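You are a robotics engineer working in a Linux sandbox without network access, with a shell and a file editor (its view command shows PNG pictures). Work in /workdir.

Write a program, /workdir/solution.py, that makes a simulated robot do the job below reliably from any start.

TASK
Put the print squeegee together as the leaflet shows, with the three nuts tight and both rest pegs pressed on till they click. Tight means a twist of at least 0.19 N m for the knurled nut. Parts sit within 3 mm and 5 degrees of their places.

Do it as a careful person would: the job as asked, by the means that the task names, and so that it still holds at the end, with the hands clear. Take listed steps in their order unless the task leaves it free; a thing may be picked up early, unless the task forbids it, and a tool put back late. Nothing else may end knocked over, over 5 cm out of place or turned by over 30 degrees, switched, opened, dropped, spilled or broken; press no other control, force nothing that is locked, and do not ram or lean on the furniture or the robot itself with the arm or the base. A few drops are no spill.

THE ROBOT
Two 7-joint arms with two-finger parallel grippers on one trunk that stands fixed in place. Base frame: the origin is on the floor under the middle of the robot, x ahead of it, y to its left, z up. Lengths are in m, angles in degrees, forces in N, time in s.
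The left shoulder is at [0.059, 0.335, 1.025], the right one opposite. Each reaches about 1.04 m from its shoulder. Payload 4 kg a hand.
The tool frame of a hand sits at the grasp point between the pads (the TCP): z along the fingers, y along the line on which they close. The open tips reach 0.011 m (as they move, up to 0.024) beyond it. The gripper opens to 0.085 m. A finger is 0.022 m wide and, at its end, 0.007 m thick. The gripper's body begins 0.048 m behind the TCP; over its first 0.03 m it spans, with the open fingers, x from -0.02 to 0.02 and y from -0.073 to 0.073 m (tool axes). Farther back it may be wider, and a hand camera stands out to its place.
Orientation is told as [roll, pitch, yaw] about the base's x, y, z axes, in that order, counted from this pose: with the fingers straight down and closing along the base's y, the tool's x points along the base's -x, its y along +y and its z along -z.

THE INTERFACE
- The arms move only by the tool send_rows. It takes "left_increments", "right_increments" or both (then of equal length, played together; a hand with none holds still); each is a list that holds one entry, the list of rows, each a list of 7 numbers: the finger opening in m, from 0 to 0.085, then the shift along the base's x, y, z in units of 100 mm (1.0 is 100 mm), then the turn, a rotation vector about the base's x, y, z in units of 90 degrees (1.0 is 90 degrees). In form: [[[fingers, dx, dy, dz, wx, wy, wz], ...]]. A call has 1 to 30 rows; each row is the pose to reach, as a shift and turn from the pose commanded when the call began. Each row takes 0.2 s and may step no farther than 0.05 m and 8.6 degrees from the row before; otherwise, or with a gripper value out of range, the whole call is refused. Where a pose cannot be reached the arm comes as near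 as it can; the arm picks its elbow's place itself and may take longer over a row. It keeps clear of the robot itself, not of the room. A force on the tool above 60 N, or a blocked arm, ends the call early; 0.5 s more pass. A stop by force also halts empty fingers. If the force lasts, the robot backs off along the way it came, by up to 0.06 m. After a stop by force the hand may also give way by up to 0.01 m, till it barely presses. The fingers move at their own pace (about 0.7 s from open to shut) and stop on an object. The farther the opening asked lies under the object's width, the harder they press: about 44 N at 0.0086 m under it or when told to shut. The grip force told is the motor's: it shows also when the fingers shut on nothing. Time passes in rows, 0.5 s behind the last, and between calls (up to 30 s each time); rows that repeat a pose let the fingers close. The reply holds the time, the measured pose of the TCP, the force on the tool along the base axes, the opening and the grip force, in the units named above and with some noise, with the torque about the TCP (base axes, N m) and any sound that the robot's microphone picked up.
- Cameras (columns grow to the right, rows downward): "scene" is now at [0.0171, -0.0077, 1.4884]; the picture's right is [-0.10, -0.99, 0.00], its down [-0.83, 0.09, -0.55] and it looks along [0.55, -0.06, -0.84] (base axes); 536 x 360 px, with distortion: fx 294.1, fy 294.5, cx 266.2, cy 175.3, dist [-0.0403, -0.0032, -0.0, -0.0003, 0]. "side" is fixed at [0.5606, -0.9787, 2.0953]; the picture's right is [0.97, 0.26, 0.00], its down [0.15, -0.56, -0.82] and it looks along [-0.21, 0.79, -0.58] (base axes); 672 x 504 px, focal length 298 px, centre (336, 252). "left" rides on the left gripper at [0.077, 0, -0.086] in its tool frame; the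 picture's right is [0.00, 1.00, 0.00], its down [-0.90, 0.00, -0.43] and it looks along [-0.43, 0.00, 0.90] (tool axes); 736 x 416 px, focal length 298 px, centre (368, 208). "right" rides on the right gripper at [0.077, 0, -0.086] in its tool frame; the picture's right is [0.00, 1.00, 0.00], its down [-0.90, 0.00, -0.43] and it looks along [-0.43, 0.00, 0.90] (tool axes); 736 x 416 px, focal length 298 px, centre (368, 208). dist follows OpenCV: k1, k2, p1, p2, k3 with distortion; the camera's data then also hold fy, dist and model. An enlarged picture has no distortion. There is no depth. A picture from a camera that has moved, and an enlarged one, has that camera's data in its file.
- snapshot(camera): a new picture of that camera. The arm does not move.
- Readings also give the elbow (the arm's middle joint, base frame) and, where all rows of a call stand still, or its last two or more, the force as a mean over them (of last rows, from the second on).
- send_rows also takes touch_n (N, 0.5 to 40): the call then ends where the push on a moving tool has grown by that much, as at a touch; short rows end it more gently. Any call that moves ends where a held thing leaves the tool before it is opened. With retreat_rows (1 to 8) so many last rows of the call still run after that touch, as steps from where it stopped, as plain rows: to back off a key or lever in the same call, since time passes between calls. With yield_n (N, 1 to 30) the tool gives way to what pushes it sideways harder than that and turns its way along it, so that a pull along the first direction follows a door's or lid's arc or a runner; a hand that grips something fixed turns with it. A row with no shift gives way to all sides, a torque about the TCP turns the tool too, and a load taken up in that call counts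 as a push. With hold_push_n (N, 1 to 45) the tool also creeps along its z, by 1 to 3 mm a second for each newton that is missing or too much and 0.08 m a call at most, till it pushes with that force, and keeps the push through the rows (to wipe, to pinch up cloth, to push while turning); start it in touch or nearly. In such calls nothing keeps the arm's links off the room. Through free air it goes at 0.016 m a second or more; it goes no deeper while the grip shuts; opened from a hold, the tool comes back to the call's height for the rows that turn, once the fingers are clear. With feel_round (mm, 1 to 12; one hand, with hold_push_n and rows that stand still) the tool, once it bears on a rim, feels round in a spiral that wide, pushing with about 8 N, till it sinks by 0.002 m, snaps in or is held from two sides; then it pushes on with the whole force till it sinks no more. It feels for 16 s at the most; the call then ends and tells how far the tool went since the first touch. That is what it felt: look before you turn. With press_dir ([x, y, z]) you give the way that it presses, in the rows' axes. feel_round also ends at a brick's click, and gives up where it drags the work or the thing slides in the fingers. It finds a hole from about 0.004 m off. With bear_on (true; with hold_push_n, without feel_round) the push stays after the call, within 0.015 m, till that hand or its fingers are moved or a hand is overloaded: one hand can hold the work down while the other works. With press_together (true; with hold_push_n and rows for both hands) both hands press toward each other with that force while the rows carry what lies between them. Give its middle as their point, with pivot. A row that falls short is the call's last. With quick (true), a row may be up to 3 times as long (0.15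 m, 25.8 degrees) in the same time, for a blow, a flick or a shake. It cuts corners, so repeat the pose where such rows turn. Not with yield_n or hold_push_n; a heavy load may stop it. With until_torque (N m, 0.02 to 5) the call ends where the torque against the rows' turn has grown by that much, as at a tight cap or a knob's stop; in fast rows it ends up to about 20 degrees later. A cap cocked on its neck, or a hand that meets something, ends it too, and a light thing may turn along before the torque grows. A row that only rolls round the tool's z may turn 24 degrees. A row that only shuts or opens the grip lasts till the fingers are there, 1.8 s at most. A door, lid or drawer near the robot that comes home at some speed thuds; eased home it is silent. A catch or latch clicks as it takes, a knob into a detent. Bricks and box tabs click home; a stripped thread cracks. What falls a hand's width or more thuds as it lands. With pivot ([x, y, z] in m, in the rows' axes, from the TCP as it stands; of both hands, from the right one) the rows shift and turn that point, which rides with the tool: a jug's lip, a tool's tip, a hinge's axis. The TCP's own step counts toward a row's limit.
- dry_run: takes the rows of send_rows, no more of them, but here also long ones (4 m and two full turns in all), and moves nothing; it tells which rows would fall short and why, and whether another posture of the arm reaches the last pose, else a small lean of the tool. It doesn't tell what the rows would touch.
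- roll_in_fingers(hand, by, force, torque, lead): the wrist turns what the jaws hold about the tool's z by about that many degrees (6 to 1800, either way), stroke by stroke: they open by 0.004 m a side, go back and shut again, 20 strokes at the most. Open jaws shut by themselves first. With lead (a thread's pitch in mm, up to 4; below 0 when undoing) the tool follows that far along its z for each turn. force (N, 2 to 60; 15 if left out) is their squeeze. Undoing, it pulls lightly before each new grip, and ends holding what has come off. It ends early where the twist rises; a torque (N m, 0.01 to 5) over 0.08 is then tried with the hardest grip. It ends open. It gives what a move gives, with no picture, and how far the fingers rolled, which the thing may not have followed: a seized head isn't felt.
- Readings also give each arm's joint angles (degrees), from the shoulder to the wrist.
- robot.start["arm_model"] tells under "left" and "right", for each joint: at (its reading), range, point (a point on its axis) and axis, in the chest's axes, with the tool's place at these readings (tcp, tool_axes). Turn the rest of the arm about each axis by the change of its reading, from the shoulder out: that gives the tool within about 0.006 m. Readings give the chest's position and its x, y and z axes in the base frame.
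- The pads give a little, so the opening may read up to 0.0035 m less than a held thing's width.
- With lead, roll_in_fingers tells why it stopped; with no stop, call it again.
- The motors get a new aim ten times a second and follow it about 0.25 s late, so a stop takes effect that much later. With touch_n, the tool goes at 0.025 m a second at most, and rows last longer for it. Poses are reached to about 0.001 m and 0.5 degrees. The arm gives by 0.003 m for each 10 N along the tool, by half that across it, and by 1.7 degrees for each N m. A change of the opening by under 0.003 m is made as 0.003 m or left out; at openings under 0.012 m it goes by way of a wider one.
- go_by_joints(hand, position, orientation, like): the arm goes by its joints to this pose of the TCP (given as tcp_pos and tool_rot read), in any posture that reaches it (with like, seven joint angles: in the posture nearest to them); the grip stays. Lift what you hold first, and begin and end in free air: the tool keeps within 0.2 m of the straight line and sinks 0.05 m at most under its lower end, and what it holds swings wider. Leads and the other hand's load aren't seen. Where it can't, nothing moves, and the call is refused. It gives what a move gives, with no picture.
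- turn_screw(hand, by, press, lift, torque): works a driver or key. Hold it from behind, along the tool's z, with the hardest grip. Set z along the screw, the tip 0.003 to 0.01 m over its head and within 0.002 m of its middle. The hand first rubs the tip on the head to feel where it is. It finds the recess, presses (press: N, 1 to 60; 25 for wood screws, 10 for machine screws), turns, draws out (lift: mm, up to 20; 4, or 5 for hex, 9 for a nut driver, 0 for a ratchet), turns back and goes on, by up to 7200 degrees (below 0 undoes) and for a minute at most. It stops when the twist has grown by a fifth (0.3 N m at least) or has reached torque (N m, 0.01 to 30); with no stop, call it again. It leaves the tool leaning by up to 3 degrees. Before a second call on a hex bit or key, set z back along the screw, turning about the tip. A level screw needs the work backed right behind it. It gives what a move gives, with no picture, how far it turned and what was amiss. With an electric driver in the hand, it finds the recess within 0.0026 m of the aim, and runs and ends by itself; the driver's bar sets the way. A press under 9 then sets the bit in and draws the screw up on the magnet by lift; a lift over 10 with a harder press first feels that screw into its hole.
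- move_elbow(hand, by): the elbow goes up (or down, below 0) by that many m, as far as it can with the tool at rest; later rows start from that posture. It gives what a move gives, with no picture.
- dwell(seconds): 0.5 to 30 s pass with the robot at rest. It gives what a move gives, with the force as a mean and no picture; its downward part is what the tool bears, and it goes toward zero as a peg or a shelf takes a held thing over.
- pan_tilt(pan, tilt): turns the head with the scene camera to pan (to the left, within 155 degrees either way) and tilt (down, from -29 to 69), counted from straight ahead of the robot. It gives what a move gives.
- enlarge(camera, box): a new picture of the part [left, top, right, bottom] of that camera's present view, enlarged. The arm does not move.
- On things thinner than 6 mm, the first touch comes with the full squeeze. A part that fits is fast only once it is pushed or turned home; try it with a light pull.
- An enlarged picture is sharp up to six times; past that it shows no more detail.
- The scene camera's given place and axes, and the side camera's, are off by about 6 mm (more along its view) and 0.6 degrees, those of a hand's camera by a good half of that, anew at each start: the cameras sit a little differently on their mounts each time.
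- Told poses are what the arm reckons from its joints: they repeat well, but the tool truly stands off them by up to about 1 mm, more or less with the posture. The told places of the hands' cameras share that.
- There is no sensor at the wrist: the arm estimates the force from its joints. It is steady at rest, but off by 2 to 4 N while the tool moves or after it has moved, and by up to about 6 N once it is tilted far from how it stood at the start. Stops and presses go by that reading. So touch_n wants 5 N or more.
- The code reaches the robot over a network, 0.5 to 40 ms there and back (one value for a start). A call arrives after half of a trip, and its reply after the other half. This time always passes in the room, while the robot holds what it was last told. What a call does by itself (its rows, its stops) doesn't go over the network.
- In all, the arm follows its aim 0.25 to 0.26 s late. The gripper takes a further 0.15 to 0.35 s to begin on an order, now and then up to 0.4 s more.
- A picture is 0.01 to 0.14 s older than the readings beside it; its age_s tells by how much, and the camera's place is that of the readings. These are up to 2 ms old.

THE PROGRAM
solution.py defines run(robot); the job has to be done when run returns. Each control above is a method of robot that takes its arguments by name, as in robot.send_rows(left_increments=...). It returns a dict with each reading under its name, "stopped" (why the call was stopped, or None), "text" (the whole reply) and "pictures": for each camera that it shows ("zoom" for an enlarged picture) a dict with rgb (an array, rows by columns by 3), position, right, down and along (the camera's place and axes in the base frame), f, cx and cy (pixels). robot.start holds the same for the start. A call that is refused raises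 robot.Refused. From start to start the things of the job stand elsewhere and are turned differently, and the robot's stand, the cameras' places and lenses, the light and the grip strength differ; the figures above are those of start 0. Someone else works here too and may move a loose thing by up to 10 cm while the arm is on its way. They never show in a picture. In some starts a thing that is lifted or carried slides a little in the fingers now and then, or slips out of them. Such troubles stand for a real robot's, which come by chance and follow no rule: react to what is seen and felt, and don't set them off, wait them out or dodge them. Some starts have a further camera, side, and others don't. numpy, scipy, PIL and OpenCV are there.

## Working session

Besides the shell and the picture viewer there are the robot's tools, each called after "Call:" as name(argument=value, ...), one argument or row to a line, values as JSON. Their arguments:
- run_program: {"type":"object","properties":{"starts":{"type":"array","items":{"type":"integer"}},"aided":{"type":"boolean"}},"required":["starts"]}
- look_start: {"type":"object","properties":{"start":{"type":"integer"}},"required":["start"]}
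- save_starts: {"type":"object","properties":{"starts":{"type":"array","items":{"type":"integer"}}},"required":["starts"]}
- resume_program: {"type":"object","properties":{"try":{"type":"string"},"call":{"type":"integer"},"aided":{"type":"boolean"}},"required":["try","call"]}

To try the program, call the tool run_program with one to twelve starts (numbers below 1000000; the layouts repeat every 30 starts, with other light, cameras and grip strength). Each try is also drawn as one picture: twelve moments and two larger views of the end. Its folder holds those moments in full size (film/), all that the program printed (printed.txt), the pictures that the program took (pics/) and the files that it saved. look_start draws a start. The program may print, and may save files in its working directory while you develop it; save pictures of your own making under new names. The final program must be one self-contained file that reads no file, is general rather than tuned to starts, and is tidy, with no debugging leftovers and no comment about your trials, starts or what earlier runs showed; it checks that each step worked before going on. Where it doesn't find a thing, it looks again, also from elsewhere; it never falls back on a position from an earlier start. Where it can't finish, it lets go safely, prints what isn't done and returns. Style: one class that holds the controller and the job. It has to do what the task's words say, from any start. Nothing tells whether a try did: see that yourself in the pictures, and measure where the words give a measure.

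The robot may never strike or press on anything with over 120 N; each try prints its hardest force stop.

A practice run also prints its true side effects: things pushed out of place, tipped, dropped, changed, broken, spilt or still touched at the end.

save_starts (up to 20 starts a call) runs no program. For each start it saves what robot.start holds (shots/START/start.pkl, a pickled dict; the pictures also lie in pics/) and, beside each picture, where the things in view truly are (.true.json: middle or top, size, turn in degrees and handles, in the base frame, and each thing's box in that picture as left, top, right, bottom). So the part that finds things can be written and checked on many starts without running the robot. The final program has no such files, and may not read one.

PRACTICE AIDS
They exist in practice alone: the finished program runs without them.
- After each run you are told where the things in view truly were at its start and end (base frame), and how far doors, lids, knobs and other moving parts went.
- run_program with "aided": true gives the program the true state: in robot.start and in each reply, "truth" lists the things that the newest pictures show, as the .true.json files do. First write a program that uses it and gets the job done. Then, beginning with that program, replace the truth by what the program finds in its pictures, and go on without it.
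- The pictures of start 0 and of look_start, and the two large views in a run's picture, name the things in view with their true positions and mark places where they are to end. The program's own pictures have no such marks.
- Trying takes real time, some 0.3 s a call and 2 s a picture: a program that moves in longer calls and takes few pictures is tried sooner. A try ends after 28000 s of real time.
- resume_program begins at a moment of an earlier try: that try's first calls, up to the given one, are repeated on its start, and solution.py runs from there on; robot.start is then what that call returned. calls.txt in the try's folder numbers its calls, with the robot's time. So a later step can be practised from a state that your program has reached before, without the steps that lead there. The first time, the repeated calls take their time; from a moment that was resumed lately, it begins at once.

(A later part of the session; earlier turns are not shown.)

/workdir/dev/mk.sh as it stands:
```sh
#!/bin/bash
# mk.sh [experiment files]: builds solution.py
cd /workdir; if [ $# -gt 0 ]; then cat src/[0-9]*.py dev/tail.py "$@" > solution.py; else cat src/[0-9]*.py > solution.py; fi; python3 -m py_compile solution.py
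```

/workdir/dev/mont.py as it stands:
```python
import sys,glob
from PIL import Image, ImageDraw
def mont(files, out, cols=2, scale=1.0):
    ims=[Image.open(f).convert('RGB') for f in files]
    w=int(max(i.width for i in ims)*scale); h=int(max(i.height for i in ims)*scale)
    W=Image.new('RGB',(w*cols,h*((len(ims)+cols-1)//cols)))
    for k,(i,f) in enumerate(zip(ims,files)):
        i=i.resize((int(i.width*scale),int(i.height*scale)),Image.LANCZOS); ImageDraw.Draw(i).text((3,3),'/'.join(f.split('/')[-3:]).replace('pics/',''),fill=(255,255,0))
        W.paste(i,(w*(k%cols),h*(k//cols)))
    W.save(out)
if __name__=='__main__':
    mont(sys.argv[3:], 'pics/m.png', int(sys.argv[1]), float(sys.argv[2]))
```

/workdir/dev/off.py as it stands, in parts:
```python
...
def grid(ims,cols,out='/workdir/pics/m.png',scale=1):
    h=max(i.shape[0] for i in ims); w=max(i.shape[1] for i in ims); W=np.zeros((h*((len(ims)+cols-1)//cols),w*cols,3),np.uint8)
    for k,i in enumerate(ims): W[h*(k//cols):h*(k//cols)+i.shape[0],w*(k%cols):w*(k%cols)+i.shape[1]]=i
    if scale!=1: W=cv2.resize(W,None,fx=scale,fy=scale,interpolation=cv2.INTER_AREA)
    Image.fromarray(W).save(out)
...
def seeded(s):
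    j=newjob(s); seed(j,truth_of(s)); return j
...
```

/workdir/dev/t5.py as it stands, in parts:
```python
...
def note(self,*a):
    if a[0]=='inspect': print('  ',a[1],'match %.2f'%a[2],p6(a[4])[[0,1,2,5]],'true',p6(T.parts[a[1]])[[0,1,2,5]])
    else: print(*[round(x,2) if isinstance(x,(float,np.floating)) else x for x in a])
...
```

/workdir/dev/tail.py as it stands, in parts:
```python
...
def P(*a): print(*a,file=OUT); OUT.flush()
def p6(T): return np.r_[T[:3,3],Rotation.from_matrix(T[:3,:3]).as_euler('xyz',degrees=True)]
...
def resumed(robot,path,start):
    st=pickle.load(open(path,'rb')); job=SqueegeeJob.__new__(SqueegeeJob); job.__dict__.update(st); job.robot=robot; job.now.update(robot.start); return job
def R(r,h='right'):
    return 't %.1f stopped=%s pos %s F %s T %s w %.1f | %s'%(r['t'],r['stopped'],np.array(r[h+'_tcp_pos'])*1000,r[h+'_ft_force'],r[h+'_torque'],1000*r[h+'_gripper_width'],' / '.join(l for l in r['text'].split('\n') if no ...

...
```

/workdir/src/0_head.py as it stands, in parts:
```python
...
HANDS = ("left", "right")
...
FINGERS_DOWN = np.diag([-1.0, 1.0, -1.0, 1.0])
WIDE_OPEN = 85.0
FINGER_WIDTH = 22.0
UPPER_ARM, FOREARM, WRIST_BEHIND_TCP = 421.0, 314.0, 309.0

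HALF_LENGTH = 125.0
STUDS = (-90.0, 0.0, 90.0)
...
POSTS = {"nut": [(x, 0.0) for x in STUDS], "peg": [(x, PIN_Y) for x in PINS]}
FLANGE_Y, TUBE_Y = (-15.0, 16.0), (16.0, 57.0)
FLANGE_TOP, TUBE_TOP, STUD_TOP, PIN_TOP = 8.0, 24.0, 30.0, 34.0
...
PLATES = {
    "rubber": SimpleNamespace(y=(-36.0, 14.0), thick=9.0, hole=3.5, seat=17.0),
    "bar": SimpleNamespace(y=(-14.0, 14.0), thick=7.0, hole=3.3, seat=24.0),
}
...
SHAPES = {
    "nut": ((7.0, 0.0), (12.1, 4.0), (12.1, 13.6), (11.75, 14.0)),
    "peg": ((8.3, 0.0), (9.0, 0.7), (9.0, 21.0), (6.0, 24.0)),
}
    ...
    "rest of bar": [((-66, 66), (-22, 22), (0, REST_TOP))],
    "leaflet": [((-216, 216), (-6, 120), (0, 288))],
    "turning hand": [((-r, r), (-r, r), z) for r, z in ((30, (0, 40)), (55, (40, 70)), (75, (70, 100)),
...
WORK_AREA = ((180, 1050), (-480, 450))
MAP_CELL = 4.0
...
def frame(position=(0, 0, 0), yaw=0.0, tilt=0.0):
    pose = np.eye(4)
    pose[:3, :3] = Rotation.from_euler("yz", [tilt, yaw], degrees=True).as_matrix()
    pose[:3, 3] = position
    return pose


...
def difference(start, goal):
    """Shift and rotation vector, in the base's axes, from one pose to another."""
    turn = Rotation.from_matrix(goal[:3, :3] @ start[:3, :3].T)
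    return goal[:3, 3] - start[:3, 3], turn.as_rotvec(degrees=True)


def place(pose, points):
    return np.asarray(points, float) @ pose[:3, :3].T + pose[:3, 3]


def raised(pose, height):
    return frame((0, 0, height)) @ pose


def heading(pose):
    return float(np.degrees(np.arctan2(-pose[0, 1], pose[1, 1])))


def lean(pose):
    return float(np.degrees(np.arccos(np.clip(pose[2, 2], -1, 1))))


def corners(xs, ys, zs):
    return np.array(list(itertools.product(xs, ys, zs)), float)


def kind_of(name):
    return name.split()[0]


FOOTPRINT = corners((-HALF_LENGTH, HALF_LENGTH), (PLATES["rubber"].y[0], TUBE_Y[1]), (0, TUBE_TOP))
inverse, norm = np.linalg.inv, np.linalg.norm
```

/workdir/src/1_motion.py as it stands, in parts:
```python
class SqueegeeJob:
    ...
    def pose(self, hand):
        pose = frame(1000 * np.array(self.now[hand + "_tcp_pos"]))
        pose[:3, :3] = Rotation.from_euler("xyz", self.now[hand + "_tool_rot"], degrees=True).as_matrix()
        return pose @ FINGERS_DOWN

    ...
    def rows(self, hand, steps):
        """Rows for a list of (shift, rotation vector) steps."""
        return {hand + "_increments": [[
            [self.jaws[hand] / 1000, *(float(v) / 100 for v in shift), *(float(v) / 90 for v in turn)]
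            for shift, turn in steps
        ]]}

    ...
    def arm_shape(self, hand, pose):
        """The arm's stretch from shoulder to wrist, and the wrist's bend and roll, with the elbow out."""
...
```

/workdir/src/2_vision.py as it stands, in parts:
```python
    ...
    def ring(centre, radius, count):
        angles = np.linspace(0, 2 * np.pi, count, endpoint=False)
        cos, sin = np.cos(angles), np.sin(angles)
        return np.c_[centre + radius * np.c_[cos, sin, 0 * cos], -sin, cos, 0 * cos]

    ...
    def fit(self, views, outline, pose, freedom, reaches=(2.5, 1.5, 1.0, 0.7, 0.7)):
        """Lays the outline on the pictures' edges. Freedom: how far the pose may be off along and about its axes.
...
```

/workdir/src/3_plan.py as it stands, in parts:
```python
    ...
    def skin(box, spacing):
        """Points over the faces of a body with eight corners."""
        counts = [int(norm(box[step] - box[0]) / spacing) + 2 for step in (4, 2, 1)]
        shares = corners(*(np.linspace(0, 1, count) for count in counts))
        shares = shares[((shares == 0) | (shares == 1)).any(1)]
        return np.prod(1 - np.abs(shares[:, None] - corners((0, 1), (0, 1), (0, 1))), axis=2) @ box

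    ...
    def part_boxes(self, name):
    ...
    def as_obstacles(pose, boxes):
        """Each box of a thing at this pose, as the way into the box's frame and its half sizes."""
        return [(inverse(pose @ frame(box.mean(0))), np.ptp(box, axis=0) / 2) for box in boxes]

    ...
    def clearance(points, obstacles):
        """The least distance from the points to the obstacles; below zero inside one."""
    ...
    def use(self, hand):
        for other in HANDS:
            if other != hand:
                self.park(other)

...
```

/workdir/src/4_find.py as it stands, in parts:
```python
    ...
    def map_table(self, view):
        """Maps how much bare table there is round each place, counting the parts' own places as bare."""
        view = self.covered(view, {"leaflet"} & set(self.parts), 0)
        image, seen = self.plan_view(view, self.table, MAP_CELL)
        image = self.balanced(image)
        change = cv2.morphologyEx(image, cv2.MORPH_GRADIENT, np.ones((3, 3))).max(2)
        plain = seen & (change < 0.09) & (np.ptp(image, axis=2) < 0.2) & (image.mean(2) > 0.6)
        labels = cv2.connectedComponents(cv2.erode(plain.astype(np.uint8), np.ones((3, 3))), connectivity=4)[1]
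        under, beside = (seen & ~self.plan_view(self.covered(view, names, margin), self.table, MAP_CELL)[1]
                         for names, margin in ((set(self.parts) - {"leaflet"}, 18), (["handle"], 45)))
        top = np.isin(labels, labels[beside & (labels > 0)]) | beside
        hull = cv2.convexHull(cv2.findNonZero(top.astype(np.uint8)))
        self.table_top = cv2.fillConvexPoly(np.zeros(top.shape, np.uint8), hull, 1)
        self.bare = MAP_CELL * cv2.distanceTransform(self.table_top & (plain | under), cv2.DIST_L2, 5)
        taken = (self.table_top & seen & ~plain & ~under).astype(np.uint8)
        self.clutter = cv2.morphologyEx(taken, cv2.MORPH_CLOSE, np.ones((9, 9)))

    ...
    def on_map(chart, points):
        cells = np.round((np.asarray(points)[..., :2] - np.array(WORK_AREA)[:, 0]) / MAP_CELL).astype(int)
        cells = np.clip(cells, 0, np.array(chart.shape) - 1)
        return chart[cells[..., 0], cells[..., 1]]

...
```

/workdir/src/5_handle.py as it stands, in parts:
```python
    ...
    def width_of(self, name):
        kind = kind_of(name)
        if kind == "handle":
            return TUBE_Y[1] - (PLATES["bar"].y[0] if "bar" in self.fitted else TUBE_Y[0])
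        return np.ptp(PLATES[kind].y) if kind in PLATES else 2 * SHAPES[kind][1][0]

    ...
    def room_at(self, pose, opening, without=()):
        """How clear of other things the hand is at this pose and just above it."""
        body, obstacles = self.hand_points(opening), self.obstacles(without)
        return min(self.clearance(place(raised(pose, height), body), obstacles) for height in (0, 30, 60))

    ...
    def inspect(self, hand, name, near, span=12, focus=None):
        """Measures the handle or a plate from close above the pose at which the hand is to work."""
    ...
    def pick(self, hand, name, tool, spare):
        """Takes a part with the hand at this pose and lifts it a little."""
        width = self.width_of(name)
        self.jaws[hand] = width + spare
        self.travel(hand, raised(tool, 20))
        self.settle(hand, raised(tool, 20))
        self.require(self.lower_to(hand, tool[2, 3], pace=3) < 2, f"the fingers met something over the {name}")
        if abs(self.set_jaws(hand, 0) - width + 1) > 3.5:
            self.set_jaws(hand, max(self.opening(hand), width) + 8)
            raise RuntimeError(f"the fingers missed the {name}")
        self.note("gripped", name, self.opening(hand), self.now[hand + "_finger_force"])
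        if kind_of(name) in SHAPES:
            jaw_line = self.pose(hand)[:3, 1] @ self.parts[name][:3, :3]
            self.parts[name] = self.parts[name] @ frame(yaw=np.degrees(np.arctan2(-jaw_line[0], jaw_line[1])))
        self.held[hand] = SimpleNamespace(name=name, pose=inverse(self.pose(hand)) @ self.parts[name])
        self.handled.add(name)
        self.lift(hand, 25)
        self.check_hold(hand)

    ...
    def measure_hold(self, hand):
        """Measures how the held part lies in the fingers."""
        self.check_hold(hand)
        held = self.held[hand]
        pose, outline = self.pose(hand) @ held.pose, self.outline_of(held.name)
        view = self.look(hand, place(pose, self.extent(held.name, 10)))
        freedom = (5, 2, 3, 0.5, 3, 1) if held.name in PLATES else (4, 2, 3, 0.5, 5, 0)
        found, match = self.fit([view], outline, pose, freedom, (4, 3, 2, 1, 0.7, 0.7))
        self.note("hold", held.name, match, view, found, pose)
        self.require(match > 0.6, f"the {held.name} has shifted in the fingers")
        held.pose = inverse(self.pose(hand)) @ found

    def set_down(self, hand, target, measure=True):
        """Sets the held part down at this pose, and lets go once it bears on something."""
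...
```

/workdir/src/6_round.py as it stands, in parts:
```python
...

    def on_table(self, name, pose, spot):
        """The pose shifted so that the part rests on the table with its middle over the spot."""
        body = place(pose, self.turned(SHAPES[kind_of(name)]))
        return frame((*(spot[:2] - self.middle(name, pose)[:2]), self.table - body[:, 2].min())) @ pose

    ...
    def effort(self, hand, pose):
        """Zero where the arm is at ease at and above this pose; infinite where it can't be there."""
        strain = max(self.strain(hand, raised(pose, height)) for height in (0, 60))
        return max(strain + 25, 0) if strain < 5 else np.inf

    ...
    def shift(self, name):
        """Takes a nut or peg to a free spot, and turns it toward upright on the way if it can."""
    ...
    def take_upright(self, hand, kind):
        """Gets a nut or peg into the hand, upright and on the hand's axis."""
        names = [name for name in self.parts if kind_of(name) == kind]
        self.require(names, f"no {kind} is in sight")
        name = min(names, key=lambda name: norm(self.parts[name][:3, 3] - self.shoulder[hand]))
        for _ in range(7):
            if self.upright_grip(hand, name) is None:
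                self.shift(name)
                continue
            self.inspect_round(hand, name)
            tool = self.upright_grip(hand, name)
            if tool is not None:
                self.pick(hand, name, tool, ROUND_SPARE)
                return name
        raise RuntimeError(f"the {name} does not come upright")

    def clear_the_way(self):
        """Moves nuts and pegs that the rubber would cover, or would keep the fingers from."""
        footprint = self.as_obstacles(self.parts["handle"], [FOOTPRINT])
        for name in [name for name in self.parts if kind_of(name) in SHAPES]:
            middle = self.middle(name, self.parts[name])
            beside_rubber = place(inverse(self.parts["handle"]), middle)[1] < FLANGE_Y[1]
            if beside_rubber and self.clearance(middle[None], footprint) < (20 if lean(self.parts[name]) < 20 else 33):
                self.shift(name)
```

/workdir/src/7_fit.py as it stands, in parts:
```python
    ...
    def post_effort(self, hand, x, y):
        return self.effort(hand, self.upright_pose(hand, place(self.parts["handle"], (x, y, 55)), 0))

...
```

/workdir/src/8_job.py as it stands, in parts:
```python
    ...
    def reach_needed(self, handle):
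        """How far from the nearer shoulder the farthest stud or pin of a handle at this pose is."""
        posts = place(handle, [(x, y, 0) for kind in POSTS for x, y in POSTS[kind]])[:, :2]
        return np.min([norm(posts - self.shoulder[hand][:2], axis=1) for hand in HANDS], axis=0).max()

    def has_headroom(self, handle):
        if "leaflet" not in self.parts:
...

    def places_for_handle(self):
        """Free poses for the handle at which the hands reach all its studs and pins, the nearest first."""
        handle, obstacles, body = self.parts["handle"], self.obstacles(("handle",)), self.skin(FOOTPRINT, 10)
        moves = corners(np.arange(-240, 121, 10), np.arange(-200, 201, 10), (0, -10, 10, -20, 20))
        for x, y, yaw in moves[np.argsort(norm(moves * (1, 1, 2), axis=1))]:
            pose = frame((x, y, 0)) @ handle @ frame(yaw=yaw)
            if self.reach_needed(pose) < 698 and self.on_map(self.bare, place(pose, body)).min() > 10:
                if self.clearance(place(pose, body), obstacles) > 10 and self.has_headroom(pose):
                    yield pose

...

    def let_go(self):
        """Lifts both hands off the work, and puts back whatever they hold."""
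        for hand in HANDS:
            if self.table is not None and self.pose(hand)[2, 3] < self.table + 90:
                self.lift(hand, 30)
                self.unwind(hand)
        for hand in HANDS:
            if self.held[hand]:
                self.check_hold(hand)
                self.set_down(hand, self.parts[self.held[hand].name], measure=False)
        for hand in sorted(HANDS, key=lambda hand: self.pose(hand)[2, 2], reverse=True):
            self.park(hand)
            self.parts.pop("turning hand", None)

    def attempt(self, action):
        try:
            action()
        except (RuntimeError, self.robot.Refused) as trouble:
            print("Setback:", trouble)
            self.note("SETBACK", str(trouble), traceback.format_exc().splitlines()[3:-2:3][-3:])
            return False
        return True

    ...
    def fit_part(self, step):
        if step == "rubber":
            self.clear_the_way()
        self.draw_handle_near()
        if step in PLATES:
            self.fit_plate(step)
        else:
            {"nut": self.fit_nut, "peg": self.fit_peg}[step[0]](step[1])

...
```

```bash
cd /workdir; cat dev/off.py dev/t3.py dev/e8.py; ls dev
```

```text
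"""offline helpers"""
import sys, glob, pickle, json, numpy as np, cv2
from PIL import Image
from types import SimpleNamespace
np.set_printoptions(precision=2, suppress=True, linewidth=180)
src=''.join(open(f).read() for f in sorted(glob.glob('/workdir/src/[0-9]*.py')))
exec(compile(src,'solution','exec'))
def newjob(start=0):
    return SqueegeeJob(SimpleNamespace(start=pickle.load(open(f'/workdir/shots/{start}/start.pkl','rb'))))
def overlay(job,view,outline,pose,im=None,k=1):
    if im is None:
        im=view.rgb.copy(); im[view.hidden>0]=im[view.hidden>0]*0.6+(40,0,40); im=cv2.resize(np.clip(im,0,255).astype(np.uint8),None,fx=k,fy=k,interpolation=cv2.INTER_CUBIC)
    s=outline(place(inverse(pose),view.camera[:3,3]))
    for p in job.project(view,place(pose,s[:,:3])):
        cv2.circle(im,tuple(int(v) for v in np.clip((p+.5)*k-.5,-9999,9999)*16),12,(255,0,255),-1,cv2.LINE_AA,4)
    return im
def grid(ims,cols,out='/workdir/pics/m.png',scale=1):
    h=max(i.shape[0] for i in ims); w=max(i.shape[1] for i in ims); W=np.zeros((h*((len(ims)+cols-1)//cols),w*cols,3),np.uint8)
    for k,i in enumerate(ims): W[h*(k//cols):h*(k//cols)+i.shape[0],w*(k%cols):w*(k%cols)+i.shape[1]]=i
    if scale!=1: W=cv2.resize(W,None,fx=scale,fy=scale,interpolation=cv2.INTER_AREA)
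    Image.fromarray(W).save(out)
def p6(T): return np.r_[T[:3,3],Rotation.from_matrix(T[:3,:3]).as_euler('xyz',degrees=True)]
_t=open('/workdir/dev/tail.py').read(); exec(_t[_t.index('def seed'):_t.index('def aided_start')])
def truth_of(s):
    th={}
    for c in ('scene','side','left','right'):
        try: L=json.load(open(f'/workdir/shots/{s}/pics/000_{c}.true.json'))['things']
        except FileNotFoundError: continue
        for t in L: th[(t['name'],tuple(t['centre']))]=t
    return list(th.values())
def seeded(s):
    j=newjob(s); seed(j,truth_of(s)); return j
def loadv(f):
    name,v,found,pose,fitted=pickle.load(open(f,'rb')); v=SimpleNamespace(**v); v.rgb=v.rgb.astype(np.float32); return name,v,found,pose,fitted
exec(open('/workdir/dev/off.py').read())
import time
for s in range(20):
    j=seeded(s); t=time.time(); r=j.reach_needed(j.parts['handle'])
    if r>700 or not j.has_headroom(j.parts['handle']): print(s,round(r),j.has_headroom(j.parts['handle']),p6(j.parts['handle']),p6(next(j.places_for_handle())),time.time()-t)
def run(robot):
    job=resumed(robot,'/workdir/runs/017_start0/s1.pkl',0)
    try:
        job.fit_peg(-45.); save(job,'s2.pkl')
        P(TR(job,'left'))
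    except Exception: P(traceback.format_exc())
ba1.py
base.py
e1.py
e2.py
e3.py
e4.py
e5.py
e6.py
e7.py
e8.py
e9.py
full.py
geo1.py
geo2.py
geo3.py
geo4.py
mk.sh
mont.py
off.py
t1.py
t2.py
t3.py
t4.py
t5.py
tail.py
```

```bash
cd /workdir; grep -n " 1040\.[0-9] " runs/020_start0/calls.txt; cat > dev/e10.py <<'E'
def run(robot):
    job=resumed(robot,'/workdir/runs/020_start0/step6.pkl',0)
    ask=job.ask
    def loud(c,**a):
        r=ask(c,**a)
        if c=='send_rows' and job.held['right']: P(R(r), r['right_tool_rot'], r['right_joint angles'], np.array(job.arm_shape('right',job.pose('right'))))
        return r
    job.ask=loud
    try:
        job.shift('peg 1')
    except Exception:
        P(traceback.format_exc())
        held=job.held['right']; goal=job.pose('right')
        tool=raised(job.on_table('peg 1',frame(yaw=-14.7),np.array([480,72,0.]))@inverse(held.pose),20)
        P(p6(tool@FINGERS_DOWN),job.arm_shape('right',tool))
        r=robot.dry_run(**job.rows('right',[difference(job.pose('right'),tool)]))
        P({k:v for k,v in r.items() if k!='pictures'})
E
dev/mk.sh dev/e10.py
```

```text
359:359 1040.6 s send_rows
```

Call:
resume_program(
  try="020_start0",
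  call=359,
)

```text
start 0: the program ran to its end; ended at 1086 s after 26 calls; force stops 0; side effects: sq foot1 is still touched; picture: runs/021_start0/film.png
truly, at the start (base frame, m): squeegee handle middle [0.66, -0.077, 0.757], turned -44.0 degrees; squeegee rubber middle [0.524, -0.142, 0.756], turned -43.0 degrees; clamp bar middle [0.668, 0.048, 0.755], turned -38.0 degrees; knurled nut middle [0.646, -0.25, 0.747], turned 61.0 degrees; knurled nut middle [0.643, -0.168, 0.747], turned 134.0 degrees; knurled nut middle [0.815, -0.095, 0.747], turned 164.0 degrees; rest peg middle [0.442, 0.127, 0.749], turned 90.0 degrees; rest peg middle [0.544, 0.028, 0.749], turned -83.0 degrees; batten rest middle [0.524, -0.142, 0.746], turned -43.0 degrees; batten rest middle [0.668, 0.048, 0.746], turned -38.0 degrees
truly, at the end (base frame, m): squeegee handle middle [0.664, -0.079, 0.757], turned -45.0 degrees; squeegee rubber middle [0.642, -0.101, 0.752], turned -45.0 degrees; clamp bar middle [0.65, -0.094, 0.76], turned -45.0 degrees; knurled nut middle [0.65, -0.094, 0.771], turned -3.0 degrees; knurled nut middle [0.586, -0.03, 0.771], turned -75.0 degrees; knurled nut middle [0.713, -0.157, 0.771], turned 76.0 degrees; rest peg middle [0.645, -0.035, 0.776], turned -166.0 degrees; rest peg middle [0.483, 0.073, 0.805], turned -15.0 degrees; batten rest middle [0.668, 0.048, 0.746], turned -38.0 degrees; batten rest middle [0.524, -0.141, 0.746], turned -43.0 degrees; leaflet middle [0.87, 0.132, 0.873], turned -31.0 degrees
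```

```bash
cd /workdir; tail -28 runs/021_start0/out.txt | cut -c1-900
```

```text
t 1075.9 stopped=None pos [524.4  43.2 826.3] F [0.2, -1.6, 1.1] T [0.31, 0.03, -0.1] w 17.6 |  [0.0, 3.8, -139.2] [34.8, 48.3, -7.2, 75.0, 6.6, 53.3, -2.4] [590.45  71.24 -33.47]
t 1080.3 stopped=None pos [503.2  70.2 825.2] F [0.4, -2.4, 1.4] T [0.32, -0.1, -0.41] w 17.6 |  [-0.6, 43.1, -15.9] [26.5, 87.4, -52.4, 5.4, 18.6, 117.9, 125.1] [738.37 121.49 125.79]
t 1081.1 stopped=None pos [501.6  70.6 825.2] F [-0.3, -1.8, 0.5] T [0.29, -0.05, -0.33] w 17.6 |  [-0.6, 43.1, -15.9] [25.8, 86.8, -52.5, 7.7, 18.4, 116.6, 124.5] [737.15 121.45 125.71]
t 1082.0 stopped=None pos [500.9  70.4 824.9] F [0.7, -4.2, 1.4] T [0.5, -0.04, -0.58] w 17.6 |  [-0.6, 43.1, -15.4] [26.4, 87.1, -52.3, 6.4, 18.5, 117.5, 125.2] [737.69 121.64 126.1 ]
1083.0 v02_hold_peg1.jpg match 1.00 change [ 0.77  1.43 -0.03 -0.05 -0.64  0.  ] at [488.33  74.03 796.39  -0.27 -11.68 -14.9 ]
t 1083.8 stopped=None pos [500.   70.7 823.7] F [-0.1, -3.2, 0.2] T [0.46, -0.01, -0.48] w 17.6 |  [-0.5, 43.1, -14.9] [26.8, 87.4, -52.2, 5.5, 18.7, 118.1, 125.8] [737.89 121.68 126.49]
t 1084.6 stopped=None pos [499.1  69.6 822.6] F [-1.0, -3.4, 0.3] T [0.48, -0.12, -0.55] w 17.6 |  [0.1, 43.2, -13.9] [25.9, 86.8, -52.4, 8.2, 18.5, 116.6, 126.0] [737.12 121.73 127.31]
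t 1085.4 stopped=None pos [499.2  69.5 822.7] F [-1.0, -3.3, 0.2] T [0.47, -0.12, -0.55] w 17.6 |  [0.1, 43.2, -14.0] [25.9, 86.8, -52.3, 8.2, 18.5, 116.6, 126.0] [736.91 121.7  127.23]
t 1086.2 stopped=None pos [498.1  69.7 821.7] F [-0.7, -2.0, -1.5] T [0.36, 0.03, -0.37] w 17.6 |  [0.1, 43.2, -13.5] [26.3, 87.1, -52.2, 7.4, 18.7, 117.2, 126.5] [737.26 121.82 127.62]
Traceback (most recent call last):
  File "solution.py", line 1675, in run
    job.shift('peg 1')
    ~~~~~~~~~^^^^^^^^^
  File "solution.py", line 1313, in shift
    self.set_down(hand, target)
    ~~~~~~~~~~~~~^^^^^^^^^^^^^^
  File "solution.py", line 1048, in set_down
    self.settle(hand, raised(tool, 10))
    ~~~~~~~~~~~^^^^^^^^^^^^^^^^^^^^^^^^
  File "solution.py", line 244, in settle
    self.require(self.is_at(hand, goal), f"the {hand} arm does not reach its aim")
    ~~~~~~~~~~~~^^^^^^^^^^^^^^^^^^^^^^^^^^^^^^^^^^^^^^^^^^^^^^^^^^^^^^^^^^^^^^^^^^
  File "solution.py", line 157, in require
    raise RuntimeError(trouble)
RuntimeError: the right arm does not reach its aim

[498.07  67.01 785.02  -0.3   54.78 -14.94] (np.float64(766.2155717953699), np.float64(124.72551828757071), np.float64(127.28547490270148))
{'stopped': None, 'text': 'right hand would fall short: row 1 (row 1: joint 6 at its end (1 is at the shoulder); short by 0.034 m and 11.0 degrees; no clear posture reaches the last pose from here; it does with the tool turned by [17.0, -4.0, -25.0] degrees about the base axes)', 'right hand would fall short': 'row 1 (row 1: joint 6 at its end (1 is at the shoulder); short by 0.034 m and 11.0 degrees; no clear posture reaches the last pose from here; it does with the tool turned by [17.0, -4.0, -25.0] degrees about the base axes)'}
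```

```bash
cd /workdir; python3 - <<'E'
import re
p='src/5_handle.py'; s=open(p).read()
s=s.replace('''        if kind_of(name) in SHAPES:
            jaw_line = self.pose(hand)[:3, 1] @ self.parts[name][:3, :3]
            self.parts[name] = self.parts[name] @ frame(yaw=np.degrees(np.arctan2(-jaw_line[0], jaw_line[1])))
''','')
s=s.replace('''        freedom = (5, 2, 3, 0.5, 3, 1) if held.name in PLATES else (4, 2, 3, 0.5, 5, 0)
        found, match = self.fit([view], outline, pose, freedom, (4, 3, 2, 1, 0.7, 0.7))
''','''        freedom, to_jaws = (5, 2, 3, 0.5, 3, 1), np.eye(4)
        if held.name not in PLATES:
            freedom, to_jaws = (4, 2, 3, 0.5, 5, 0), frame(yaw=heading(inverse(held.pose)))
        found, match = self.fit([view], outline, pose @ to_jaws, freedom, (4, 3, 2, 1, 0.7, 0.7))
''')
s=s.replace("held.pose = inverse(self.pose(hand)) @ found\n","held.pose = inverse(self.pose(hand)) @ found @ inverse(to_jaws)\n")
open(p,'w').write(s)
E
cat > dev/t3.py <<'E'
exec(open('/workdir/dev/off.py').read())
import time
for s in range(20):
    j=seeded(s); t=time.time(); r=j.reach_needed(j.parts['handle'])
    print(s,round(r),j.has_headroom(j.parts['handle']),p6(j.parts['handle'])[[0,1,5]], [[round(j.post_effort(h,x,y)) if j.post_effort(h,x,y)<1e9 else -1 for h in HANDS] for k in POSTS for x,y in POSTS[k]], j.shoulder['left'])
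E
python3 dev/t3.py; python3 dev/mont.py 2 1.3 shots/4/pics/000_scene.png shots/15/pics/000_scene.png
```

```text
0 689 True [645.41 -92.11 -44.  ] [[0, 0], [-1, 0], [-1, 4], [15, 0], [-1, 16]] [  58.6  335.3 1024.7]
1 652 True [587.59 -33.74 -56.  ] [[0, 0], [0, 0], [-1, 0], [0, 0], [27, 0]] [  59.97  335.32 1024.8 ]
2 632 True [563.07 -50.55 -38.  ] [[0, 0], [0, 0], [-1, 0], [0, 0], [8, 0]] [  59.37  335.12 1024.9 ]
3 668 True [565.64  52.77 143.  ] [[1, 1], [0, 0], [0, 0], [0, 0], [0, 0]] [  59.17  335.22 1024.9 ]
4 744 True [682.11  20.59 134.  ] [[-1, -1], [25, -1], [0, 27], [-1, 20], [0, 1]] [  58.77  335.32 1024.9 ]
5 649 True [575.95 -32.61 -42.  ] [[0, 0], [0, 0], [-1, 0], [0, 0], [11, 0]] [  58.87  335.32 1024.7 ]
6 659 True [615.89 -98.59 -46.  ] [[0, 0], [-1, 0], [-1, 0], [1, 0], [-1, 0]] [  61.27  335.12 1024.7 ]
7 602 True [559.59 -93.74 -56.  ] [[0, 0], [0, 0], [-1, 0], [0, 0], [-1, 0]] [  60.37  335.52 1024.7 ]
8 653 True [ 641.95 -200.61  -42.  ] [[26, 0], [-1, 0], [-1, 0], [-1, 0], [-1, 0]] [  61.47  334.82 1024.6 ]
9 697 True [607.41  58.89 -44.  ] [[0, 1], [0, 3], [27, 24], [0, -1], [1, -1]] [  58.97  335.32 1024.8 ]
10 638 True [ 592.56 -107.61  -33.  ] [[0, 0], [20, 0], [-1, 0], [0, 0], [-1, 0]] [  59.77  335.32 1024.7 ]
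11 686 True [599.95  41.39 -42.  ] [[0, 0], [0, 0], [28, 13], [0, 16], [1, -1]] [  61.07  335.42 1024.8 ]
12 708 True [626.07   3.45 -38.  ] [[0, 0], [0, 0], [-1, 25], [0, 9], [-1, -1]] [  58.97  335.52 1024.8 ]
13 643 True [598.64 -96.32 -47.  ] [[0, 0], [17, 0], [-1, 0], [0, 0], [-1, 0]] [  60.27  335.42 1024.8 ]
14 652 True [567.41  19.89 -44.  ] [[0, 0], [0, 0], [15, 0], [0, 0], [0, 1]] [  56.97  334.72 1024.9 ]
15 731 True [651.95  -3.2  -35.  ] [[0, 0], [9, 7], [-1, -1], [0, 24], [-1, -1]] [  59.67  335.42 1024.8 ]
16 702 True [649.22 -70.85 -41.  ] [[0, 0], [-1, 0], [-1, 17], [5, 1], [-1, 28]] [  58.67  335.12 1024.8 ]
17 686 True [614.95 -32.61 -42.  ] [[0, 0], [1, 0], [-1, 1], [0, 0], [-1, 13]] [  58.67  335.02 1024.8 ]
18 661 True [616.64 -94.32 -47.  ] [[0, 0], [30, 0], [-1, 0], [1, 0], [-1, 0]] [  60.07  335.52 1024.7 ]
19 636 True [ 598.68 -108.22  -51.  ] [[0, 0], [26, 0], [-1, 0], [1, 0], [-1, 0]] [  58.87  335.52 1024.6 ]
```

View /workdir/pics/m.png

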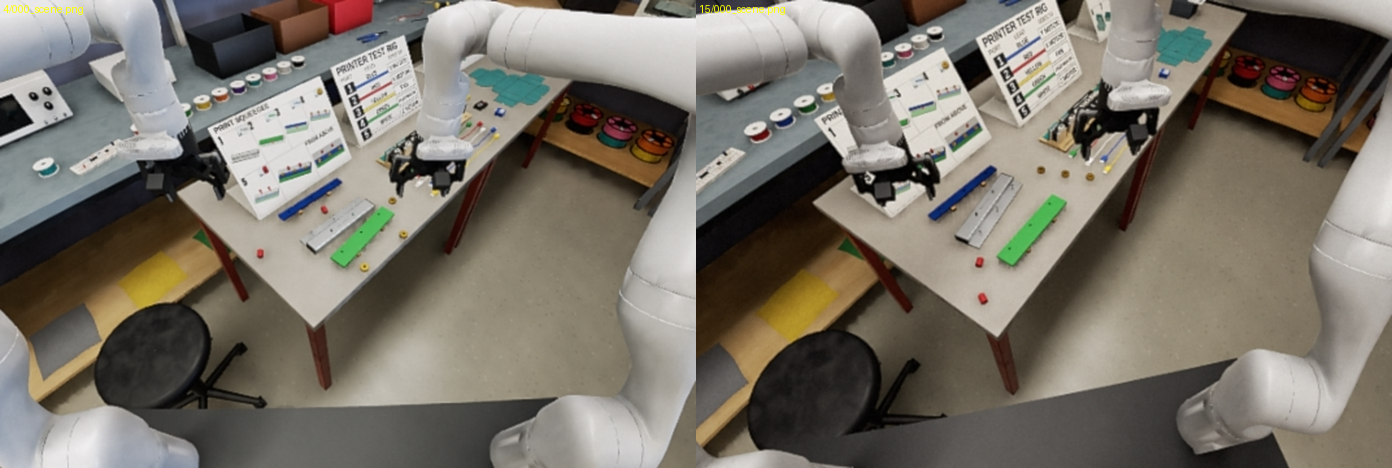

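```bash
cd /workdir; cat >> dev/off.py <<'E'
def state(path):
    job=SqueegeeJob.__new__(SqueegeeJob); job.__dict__.update(pickle.load(open(path,'rb'))); return job
SqueegeeJob.note=lambda self,*a: None
def mapimg(j,extra=()):
    k=3; im=np.zeros(j.bare.shape+(3,),np.uint8); im[...]=np.clip(j.bare*4+(j.bare>0)*50,0,255)[...,None]; im[j.clutter>0]=(120,0,0)
    im=cv2.resize(im,None,fx=k,fy=k,interpolation=cv2.INTER_NEAREST)
    px=lambda p:((np.asarray(p)[:,:2]-np.array(WORK_AREA)[:,0])/MAP_CELL*k)[:,::-1].astype(np.int32)
    for n,p in j.parts.items():
        for b in j.part_boxes(n): cv2.polylines(im,[cv2.convexHull(px(place(p,b)))],True,(0,200,0) if 'rest' not in n else (255,160,0),1)
    for p in extra: cv2.polylines(im,[cv2.convexHull(px(place(p,FOOTPRINT)))],True,(255,0,255),1)
    for h in HANDS: cv2.polylines(im,[px(j.ring(j.shoulder[h],698,200))],True,(0,120,255),1)
    return im[::-1,::-1].copy()
E
cat > dev/t6.py <<'E'
exec(open('/workdir/dev/off.py').read())
j=state('runs/020_start4/step0.pkl')
grid([mapimg(j)],1)
E
python3 dev/t6.py; grep -n "SETBACK\|STEP\|shift\|survey" runs/020_start4/out.txt | cut -c1-330 | head
```

```text
14:  21.1 survey {'leaflet', 'handle', 'nut', 'bar', 'rubber', 'peg'} {'leaflet': [842.0, 100.0, 748.0], 'handle': [686.0, 17.0, 746.0], 'rubber': [630.0, -64.0, 760.0], 'rest of rubber': [630.0, -64.0, 748.0], 'bar': [780.0, 89.0, 759.0], 'rest of bar': [780.0, 89.0, 748.0], 'nut 1': [619.0, -187.0, 748.0], 'nut 2': [758.0, -17
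29: 111.6 survey {'leaflet', 'handle', 'nut', 'bar', 'rubber', 'peg'} {'leaflet': [842.0, 112.0, 739.0], 'handle': [681.0, 21.0, 739.0], 'rubber': [619.0, -59.0, 760.0], 'rest of rubber': [619.0, -59.0, 739.0], 'bar': [769.0, 93.0, 759.0], 'rest of bar': [769.0, 93.0, 739.0], 'nut 1': [617.0, -186.0, 739.0], 'nut 2': [505.0, -63
30: 111.6 STEP rubber
33: 116.9 shift peg 2 left 90.11 0.11 [480.01  96.02 738.91]
39: 144.8 SETBACK there is no better place for the handle ['    ~~~~~~^^', '    ~~~~~~~~~~~~~~~~~~~~~^^']
53: 167.2 survey {'leaflet', 'handle', 'nut', 'bar', 'rubber', 'peg'} {'leaflet': [842.0, 112.0, 739.0], 'handle': [681.0, 21.0, 739.0], 'rubber': [619.0, -59.0, 760.0], 'rest of rubber': [619.0, -59.0, 739.0], 'bar': [769.0, 93.0, 759.0], 'rest of bar': [769.0, 93.0, 739.0], 'nut 1': [617.0, -186.0, 739.0], 'nut 2': [758.0, -16
54: 167.2 SETBACK there is no better place for the handle ['    ~~~~~~^^', '    ~~~~~~~~~~~~~~~~~~~~~^^']
68: 180.6 survey {'leaflet', 'handle', 'nut', 'bar', 'rubber', 'peg'} {'leaflet': [842.0, 112.0, 739.0], 'handle': [681.0, 21.0, 739.0], 'rubber': [619.0, -59.0, 760.0], 'rest of rubber': [619.0, -59.0, 739.0], 'bar': [769.0, 93.0, 759.0], 'rest of bar': [769.0, 93.0, 739.0], 'nut 1': [617.0, -186.0, 739.0], 'nut 2': [505.0, -63
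69: 180.6 SETBACK there is no better place for the handle ['    ~~~~~~^^', '    ~~~~~~~~~~~~~~~~~~~~~^^']
83: 194.6 survey {'leaflet', 'handle', 'nut', 'bar', 'rubber', 'peg'} {'leaflet': [842.0, 112.0, 739.0], 'handle': [681.0, 21.0, 739.0], 'rubber': [619.0, -59.0, 760.0], 'rest of rubber': [619.0, -59.0, 739.0], 'bar': [769.0, 93.0, 759.0], 'rest of bar': [769.0, 93.0, 739.0], 'nut 1': [617.0, -186.0, 739.0], 'nut 2': [505.0, -63
```

View /workdir/pics/m.png

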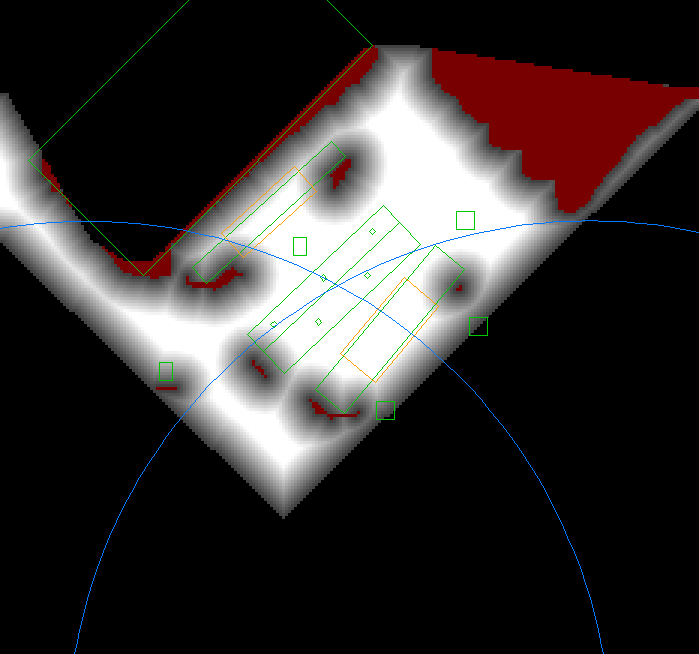

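```bash
cd /workdir; python3 - <<'E'
p='src/4_find.py'; s=open(p).read()
s=s.replace('''{"leaflet"}, 18), (["handle"], 45)))''','''{"leaflet"}, 36), (["handle"], 45)))''')
open(p,'w').write(s)

p='src/0_head.py'; s=open(p).read()
s=s.replace('''    "leaflet": [(''','''    "place for handle": [((-HALF_LENGTH, HALF_LENGTH), (PLATES["rubber"].y[0], TUBE_Y[1]), (-30, 0))],
    "leaflet": [(''')
open(p,'w').write(s)

p='src/6_round.py'; s=open(p).read()
i=s.index('    def clear_the_way')
s=s[:i]+'''    def in_the_way(self, handle):
        """Nuts and pegs that the handle at this pose, with the rubber on it, would cover or keep the fingers from."""
        footprint, names = self.as_obstacles(handle, [FOOTPRINT]), []
        for name in self.loose(*SHAPES):
            middle = self.middle(name, self.parts[name])
            unchanged = handle is self.parts["handle"] and place(inverse(handle), middle)[1] > FLANGE_Y[1]
            if not unchanged and self.clearance(middle[None], footprint) < (20 if lean(self.parts[name]) < 20 else 33):
                names.append(name)
        return names

'''
s=s.replace('''    def on_table(self''','''    def loose(self, *kinds):
        return [name for name in self.parts if kind_of(name) in kinds]

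    def on_table(self''')
s=s.replace('''names = [name for name in self.parts if kind_of(name) == kind]
''','''names = self.loose(kind)
''')
open(p,'w').write(s)

p='src/8_job.py'; s=open(p).read()
i=s.index('    def places_for_handle'); k=s.index('    def let_go')
s=s[:i]+'''    def places_for_handle(self, reach):
        """Poses for the handle, free but for nuts and pegs, that need no more than this reach; the nearest first."""
        handle, body = self.parts["handle"], self.skin(FOOTPRINT, 10)
        obstacles = self.obstacles(["handle"] + self.loose(*SHAPES))
        moves = corners(np.arange(-240, 121, 10), np.arange(-200, 201, 10), (0, -10, 10, -20, 20))
        for x, y, yaw in moves[np.argsort(norm(moves * (1, 1, 2), axis=1))]:
            pose = frame((x, y, 0)) @ handle @ frame(yaw=yaw)
            if self.reach_needed(pose) < reach and self.on_map(self.bare, place(pose, body)).min() > 5:
                if self.clearance(place(pose, body), obstacles) > 8 and self.has_headroom(pose):
                    yield pose

    def plan_handle(self):
        """A better place for the handle, and the hand and the grip that take it there."""
        width, depth = self.width_of("handle"), 6 if self.fitted else 13
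        for reach in (EASY_REACH - 9, EASY_REACH - 2):
            places = list(itertools.islice(self.places_for_handle(reach), 40))
            for target in sorted(places, key=lambda pose: len(self.in_the_way(pose))):
                options, gone = [], ["handle"] + self.in_the_way(target)
                for hand, x, yaw, tilt in itertools.product(HANDS, (-22, 22), (0, 180), (0, -12, 12, 24)):
                    grip = self.grip("handle", (x, TUBE_Y[1] - width / 2, TUBE_TOP), yaw, tilt, depth)
                    tools = (self.parts["handle"] @ grip, target @ grip)
                    cost = sum(self.effort(hand, tool) for tool in tools) + abs(tilt)
                    if cost < np.inf and min(self.room_at(tool, width + 12, gone) for tool in tools) > 2:
                        options.append((cost, target, hand, grip))
                if options:
                    return min(options, key=lambda option: option[0])[1:]
        raise RuntimeError("there is no better place for the handle")

    def draw_handle_near(self):
        """Moves the handle if it lies where the hands can't work on all of it."""
        if self.reach_needed(self.parts["handle"]) < EASY_REACH and self.has_headroom(self.parts["handle"]):
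            return
        target, hand, grip = self.plan_handle()
        self.note("draw handle", hand, p6(self.parts["handle"]), p6(target))
        self.parts["place for handle"] = target
        for name in self.in_the_way(target):
            self.shift(name)
        self.use(hand)
        self.jaws[hand] = WIDE_OPEN
        self.inspect(hand, "handle", self.parts["handle"] @ grip)
        self.pick(hand, "handle", self.parts["handle"] @ grip, 12)
        self.set_down(hand, target, measure=False)
        self.inspect(hand, "handle", target @ grip)
        del self.parts["place for handle"]

'''+s[k:]
s=s.replace('''        if step == "rubber":
            self.clear_the_way()
        self.draw_handle_near()
''','''        self.draw_handle_near()
        for name in self.in_the_way(self.parts["handle"]) if step == "rubber" else ():
            self.shift(name)
''')
open(p,'w').write(s)
p='src/0_head.py'; s=open(p).read()
s=s.replace('''WRIST_BEHIND_TCP = 421.0, 314.0, 309.0
''','''WRIST_BEHIND_TCP = 421.0, 314.0, 309.0
EASY_REACH = 707.0  # from the shoulder, on the level, with the fingers straight down
''')
open(p,'w').write(s)
E
cat > dev/t6.py <<'E'
exec(open('/workdir/dev/off.py').read())
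import time
ims=[]
for s in (4,12,15):
    j=seeded(s); j.bare=np.clip(j.bare+25,0,70); t=time.time(); target,hand,grip=j.plan_handle(); print(s,hand,p6(j.parts['handle']),p6(target),p6(grip@FINGERS_DOWN),j.in_the_way(target),time.time()-t)
    ims.append(mapimg(j,[target])[150:550,100:550])
grid(ims,3)
E
python3 dev/t6.py; dev/mk.sh dev/full.py
```

```text
4 left [682.11  20.59 740.     0.     0.   134.  ] [612.11  80.59 740.     0.     0.   134.  ] [22.   36.5  33.41  0.    0.    0.  ] ['peg 1'] 0.3676412105560303
12 left [626.07   3.45 740.     0.     0.   -38.  ] [616.07  13.45 740.     0.     0.   -38.  ] [-22.    36.5   33.41   0.     0.   180.  ] [] 0.30863332748413086
15 left [651.95  -3.2  740.     0.     0.   -35.  ] [631.95 -43.2  740.     0.     0.   -45.  ] [-22.    36.5   33.41   0.     0.   180.  ] [] 0.20602035522460938
```

```bash
cd /workdir; sed -i 's/TUBE_Y\[1\]), (-30, 0))\]/TUBE_Y[1]), (-30, -12))]/' src/0_head.py; dev/mk.sh dev/full.py; cat > dev/rep.sh <<'E'
#!/bin/bash
# rep.sh NNN : short report of a batch
for d in $(ls -d /workdir/runs/$1_start* | sort -V); do echo "== $(basename $d): $(grep -v Setback $d/printed.txt | tail -2 | tr '\n' ' ' | cut -c1-200)"; grep "SETBACK" $d/out.txt | cut -c1-170 | head -${2:-6}; done
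E
chmod +x dev/rep.sh; python3 - <<'E'
p='/workdir/src/8_job.py'; s=open(p).read()
s=s.replace('''traceback.format_exc().splitlines()[3:-2:3][-3:])''','''[f.name for f in traceback.extract_tb(trouble.__traceback__)][1:-1])''')
open(p,'w').write(s)
E
dev/mk.sh dev/full.py
```

```text
(no output)
```

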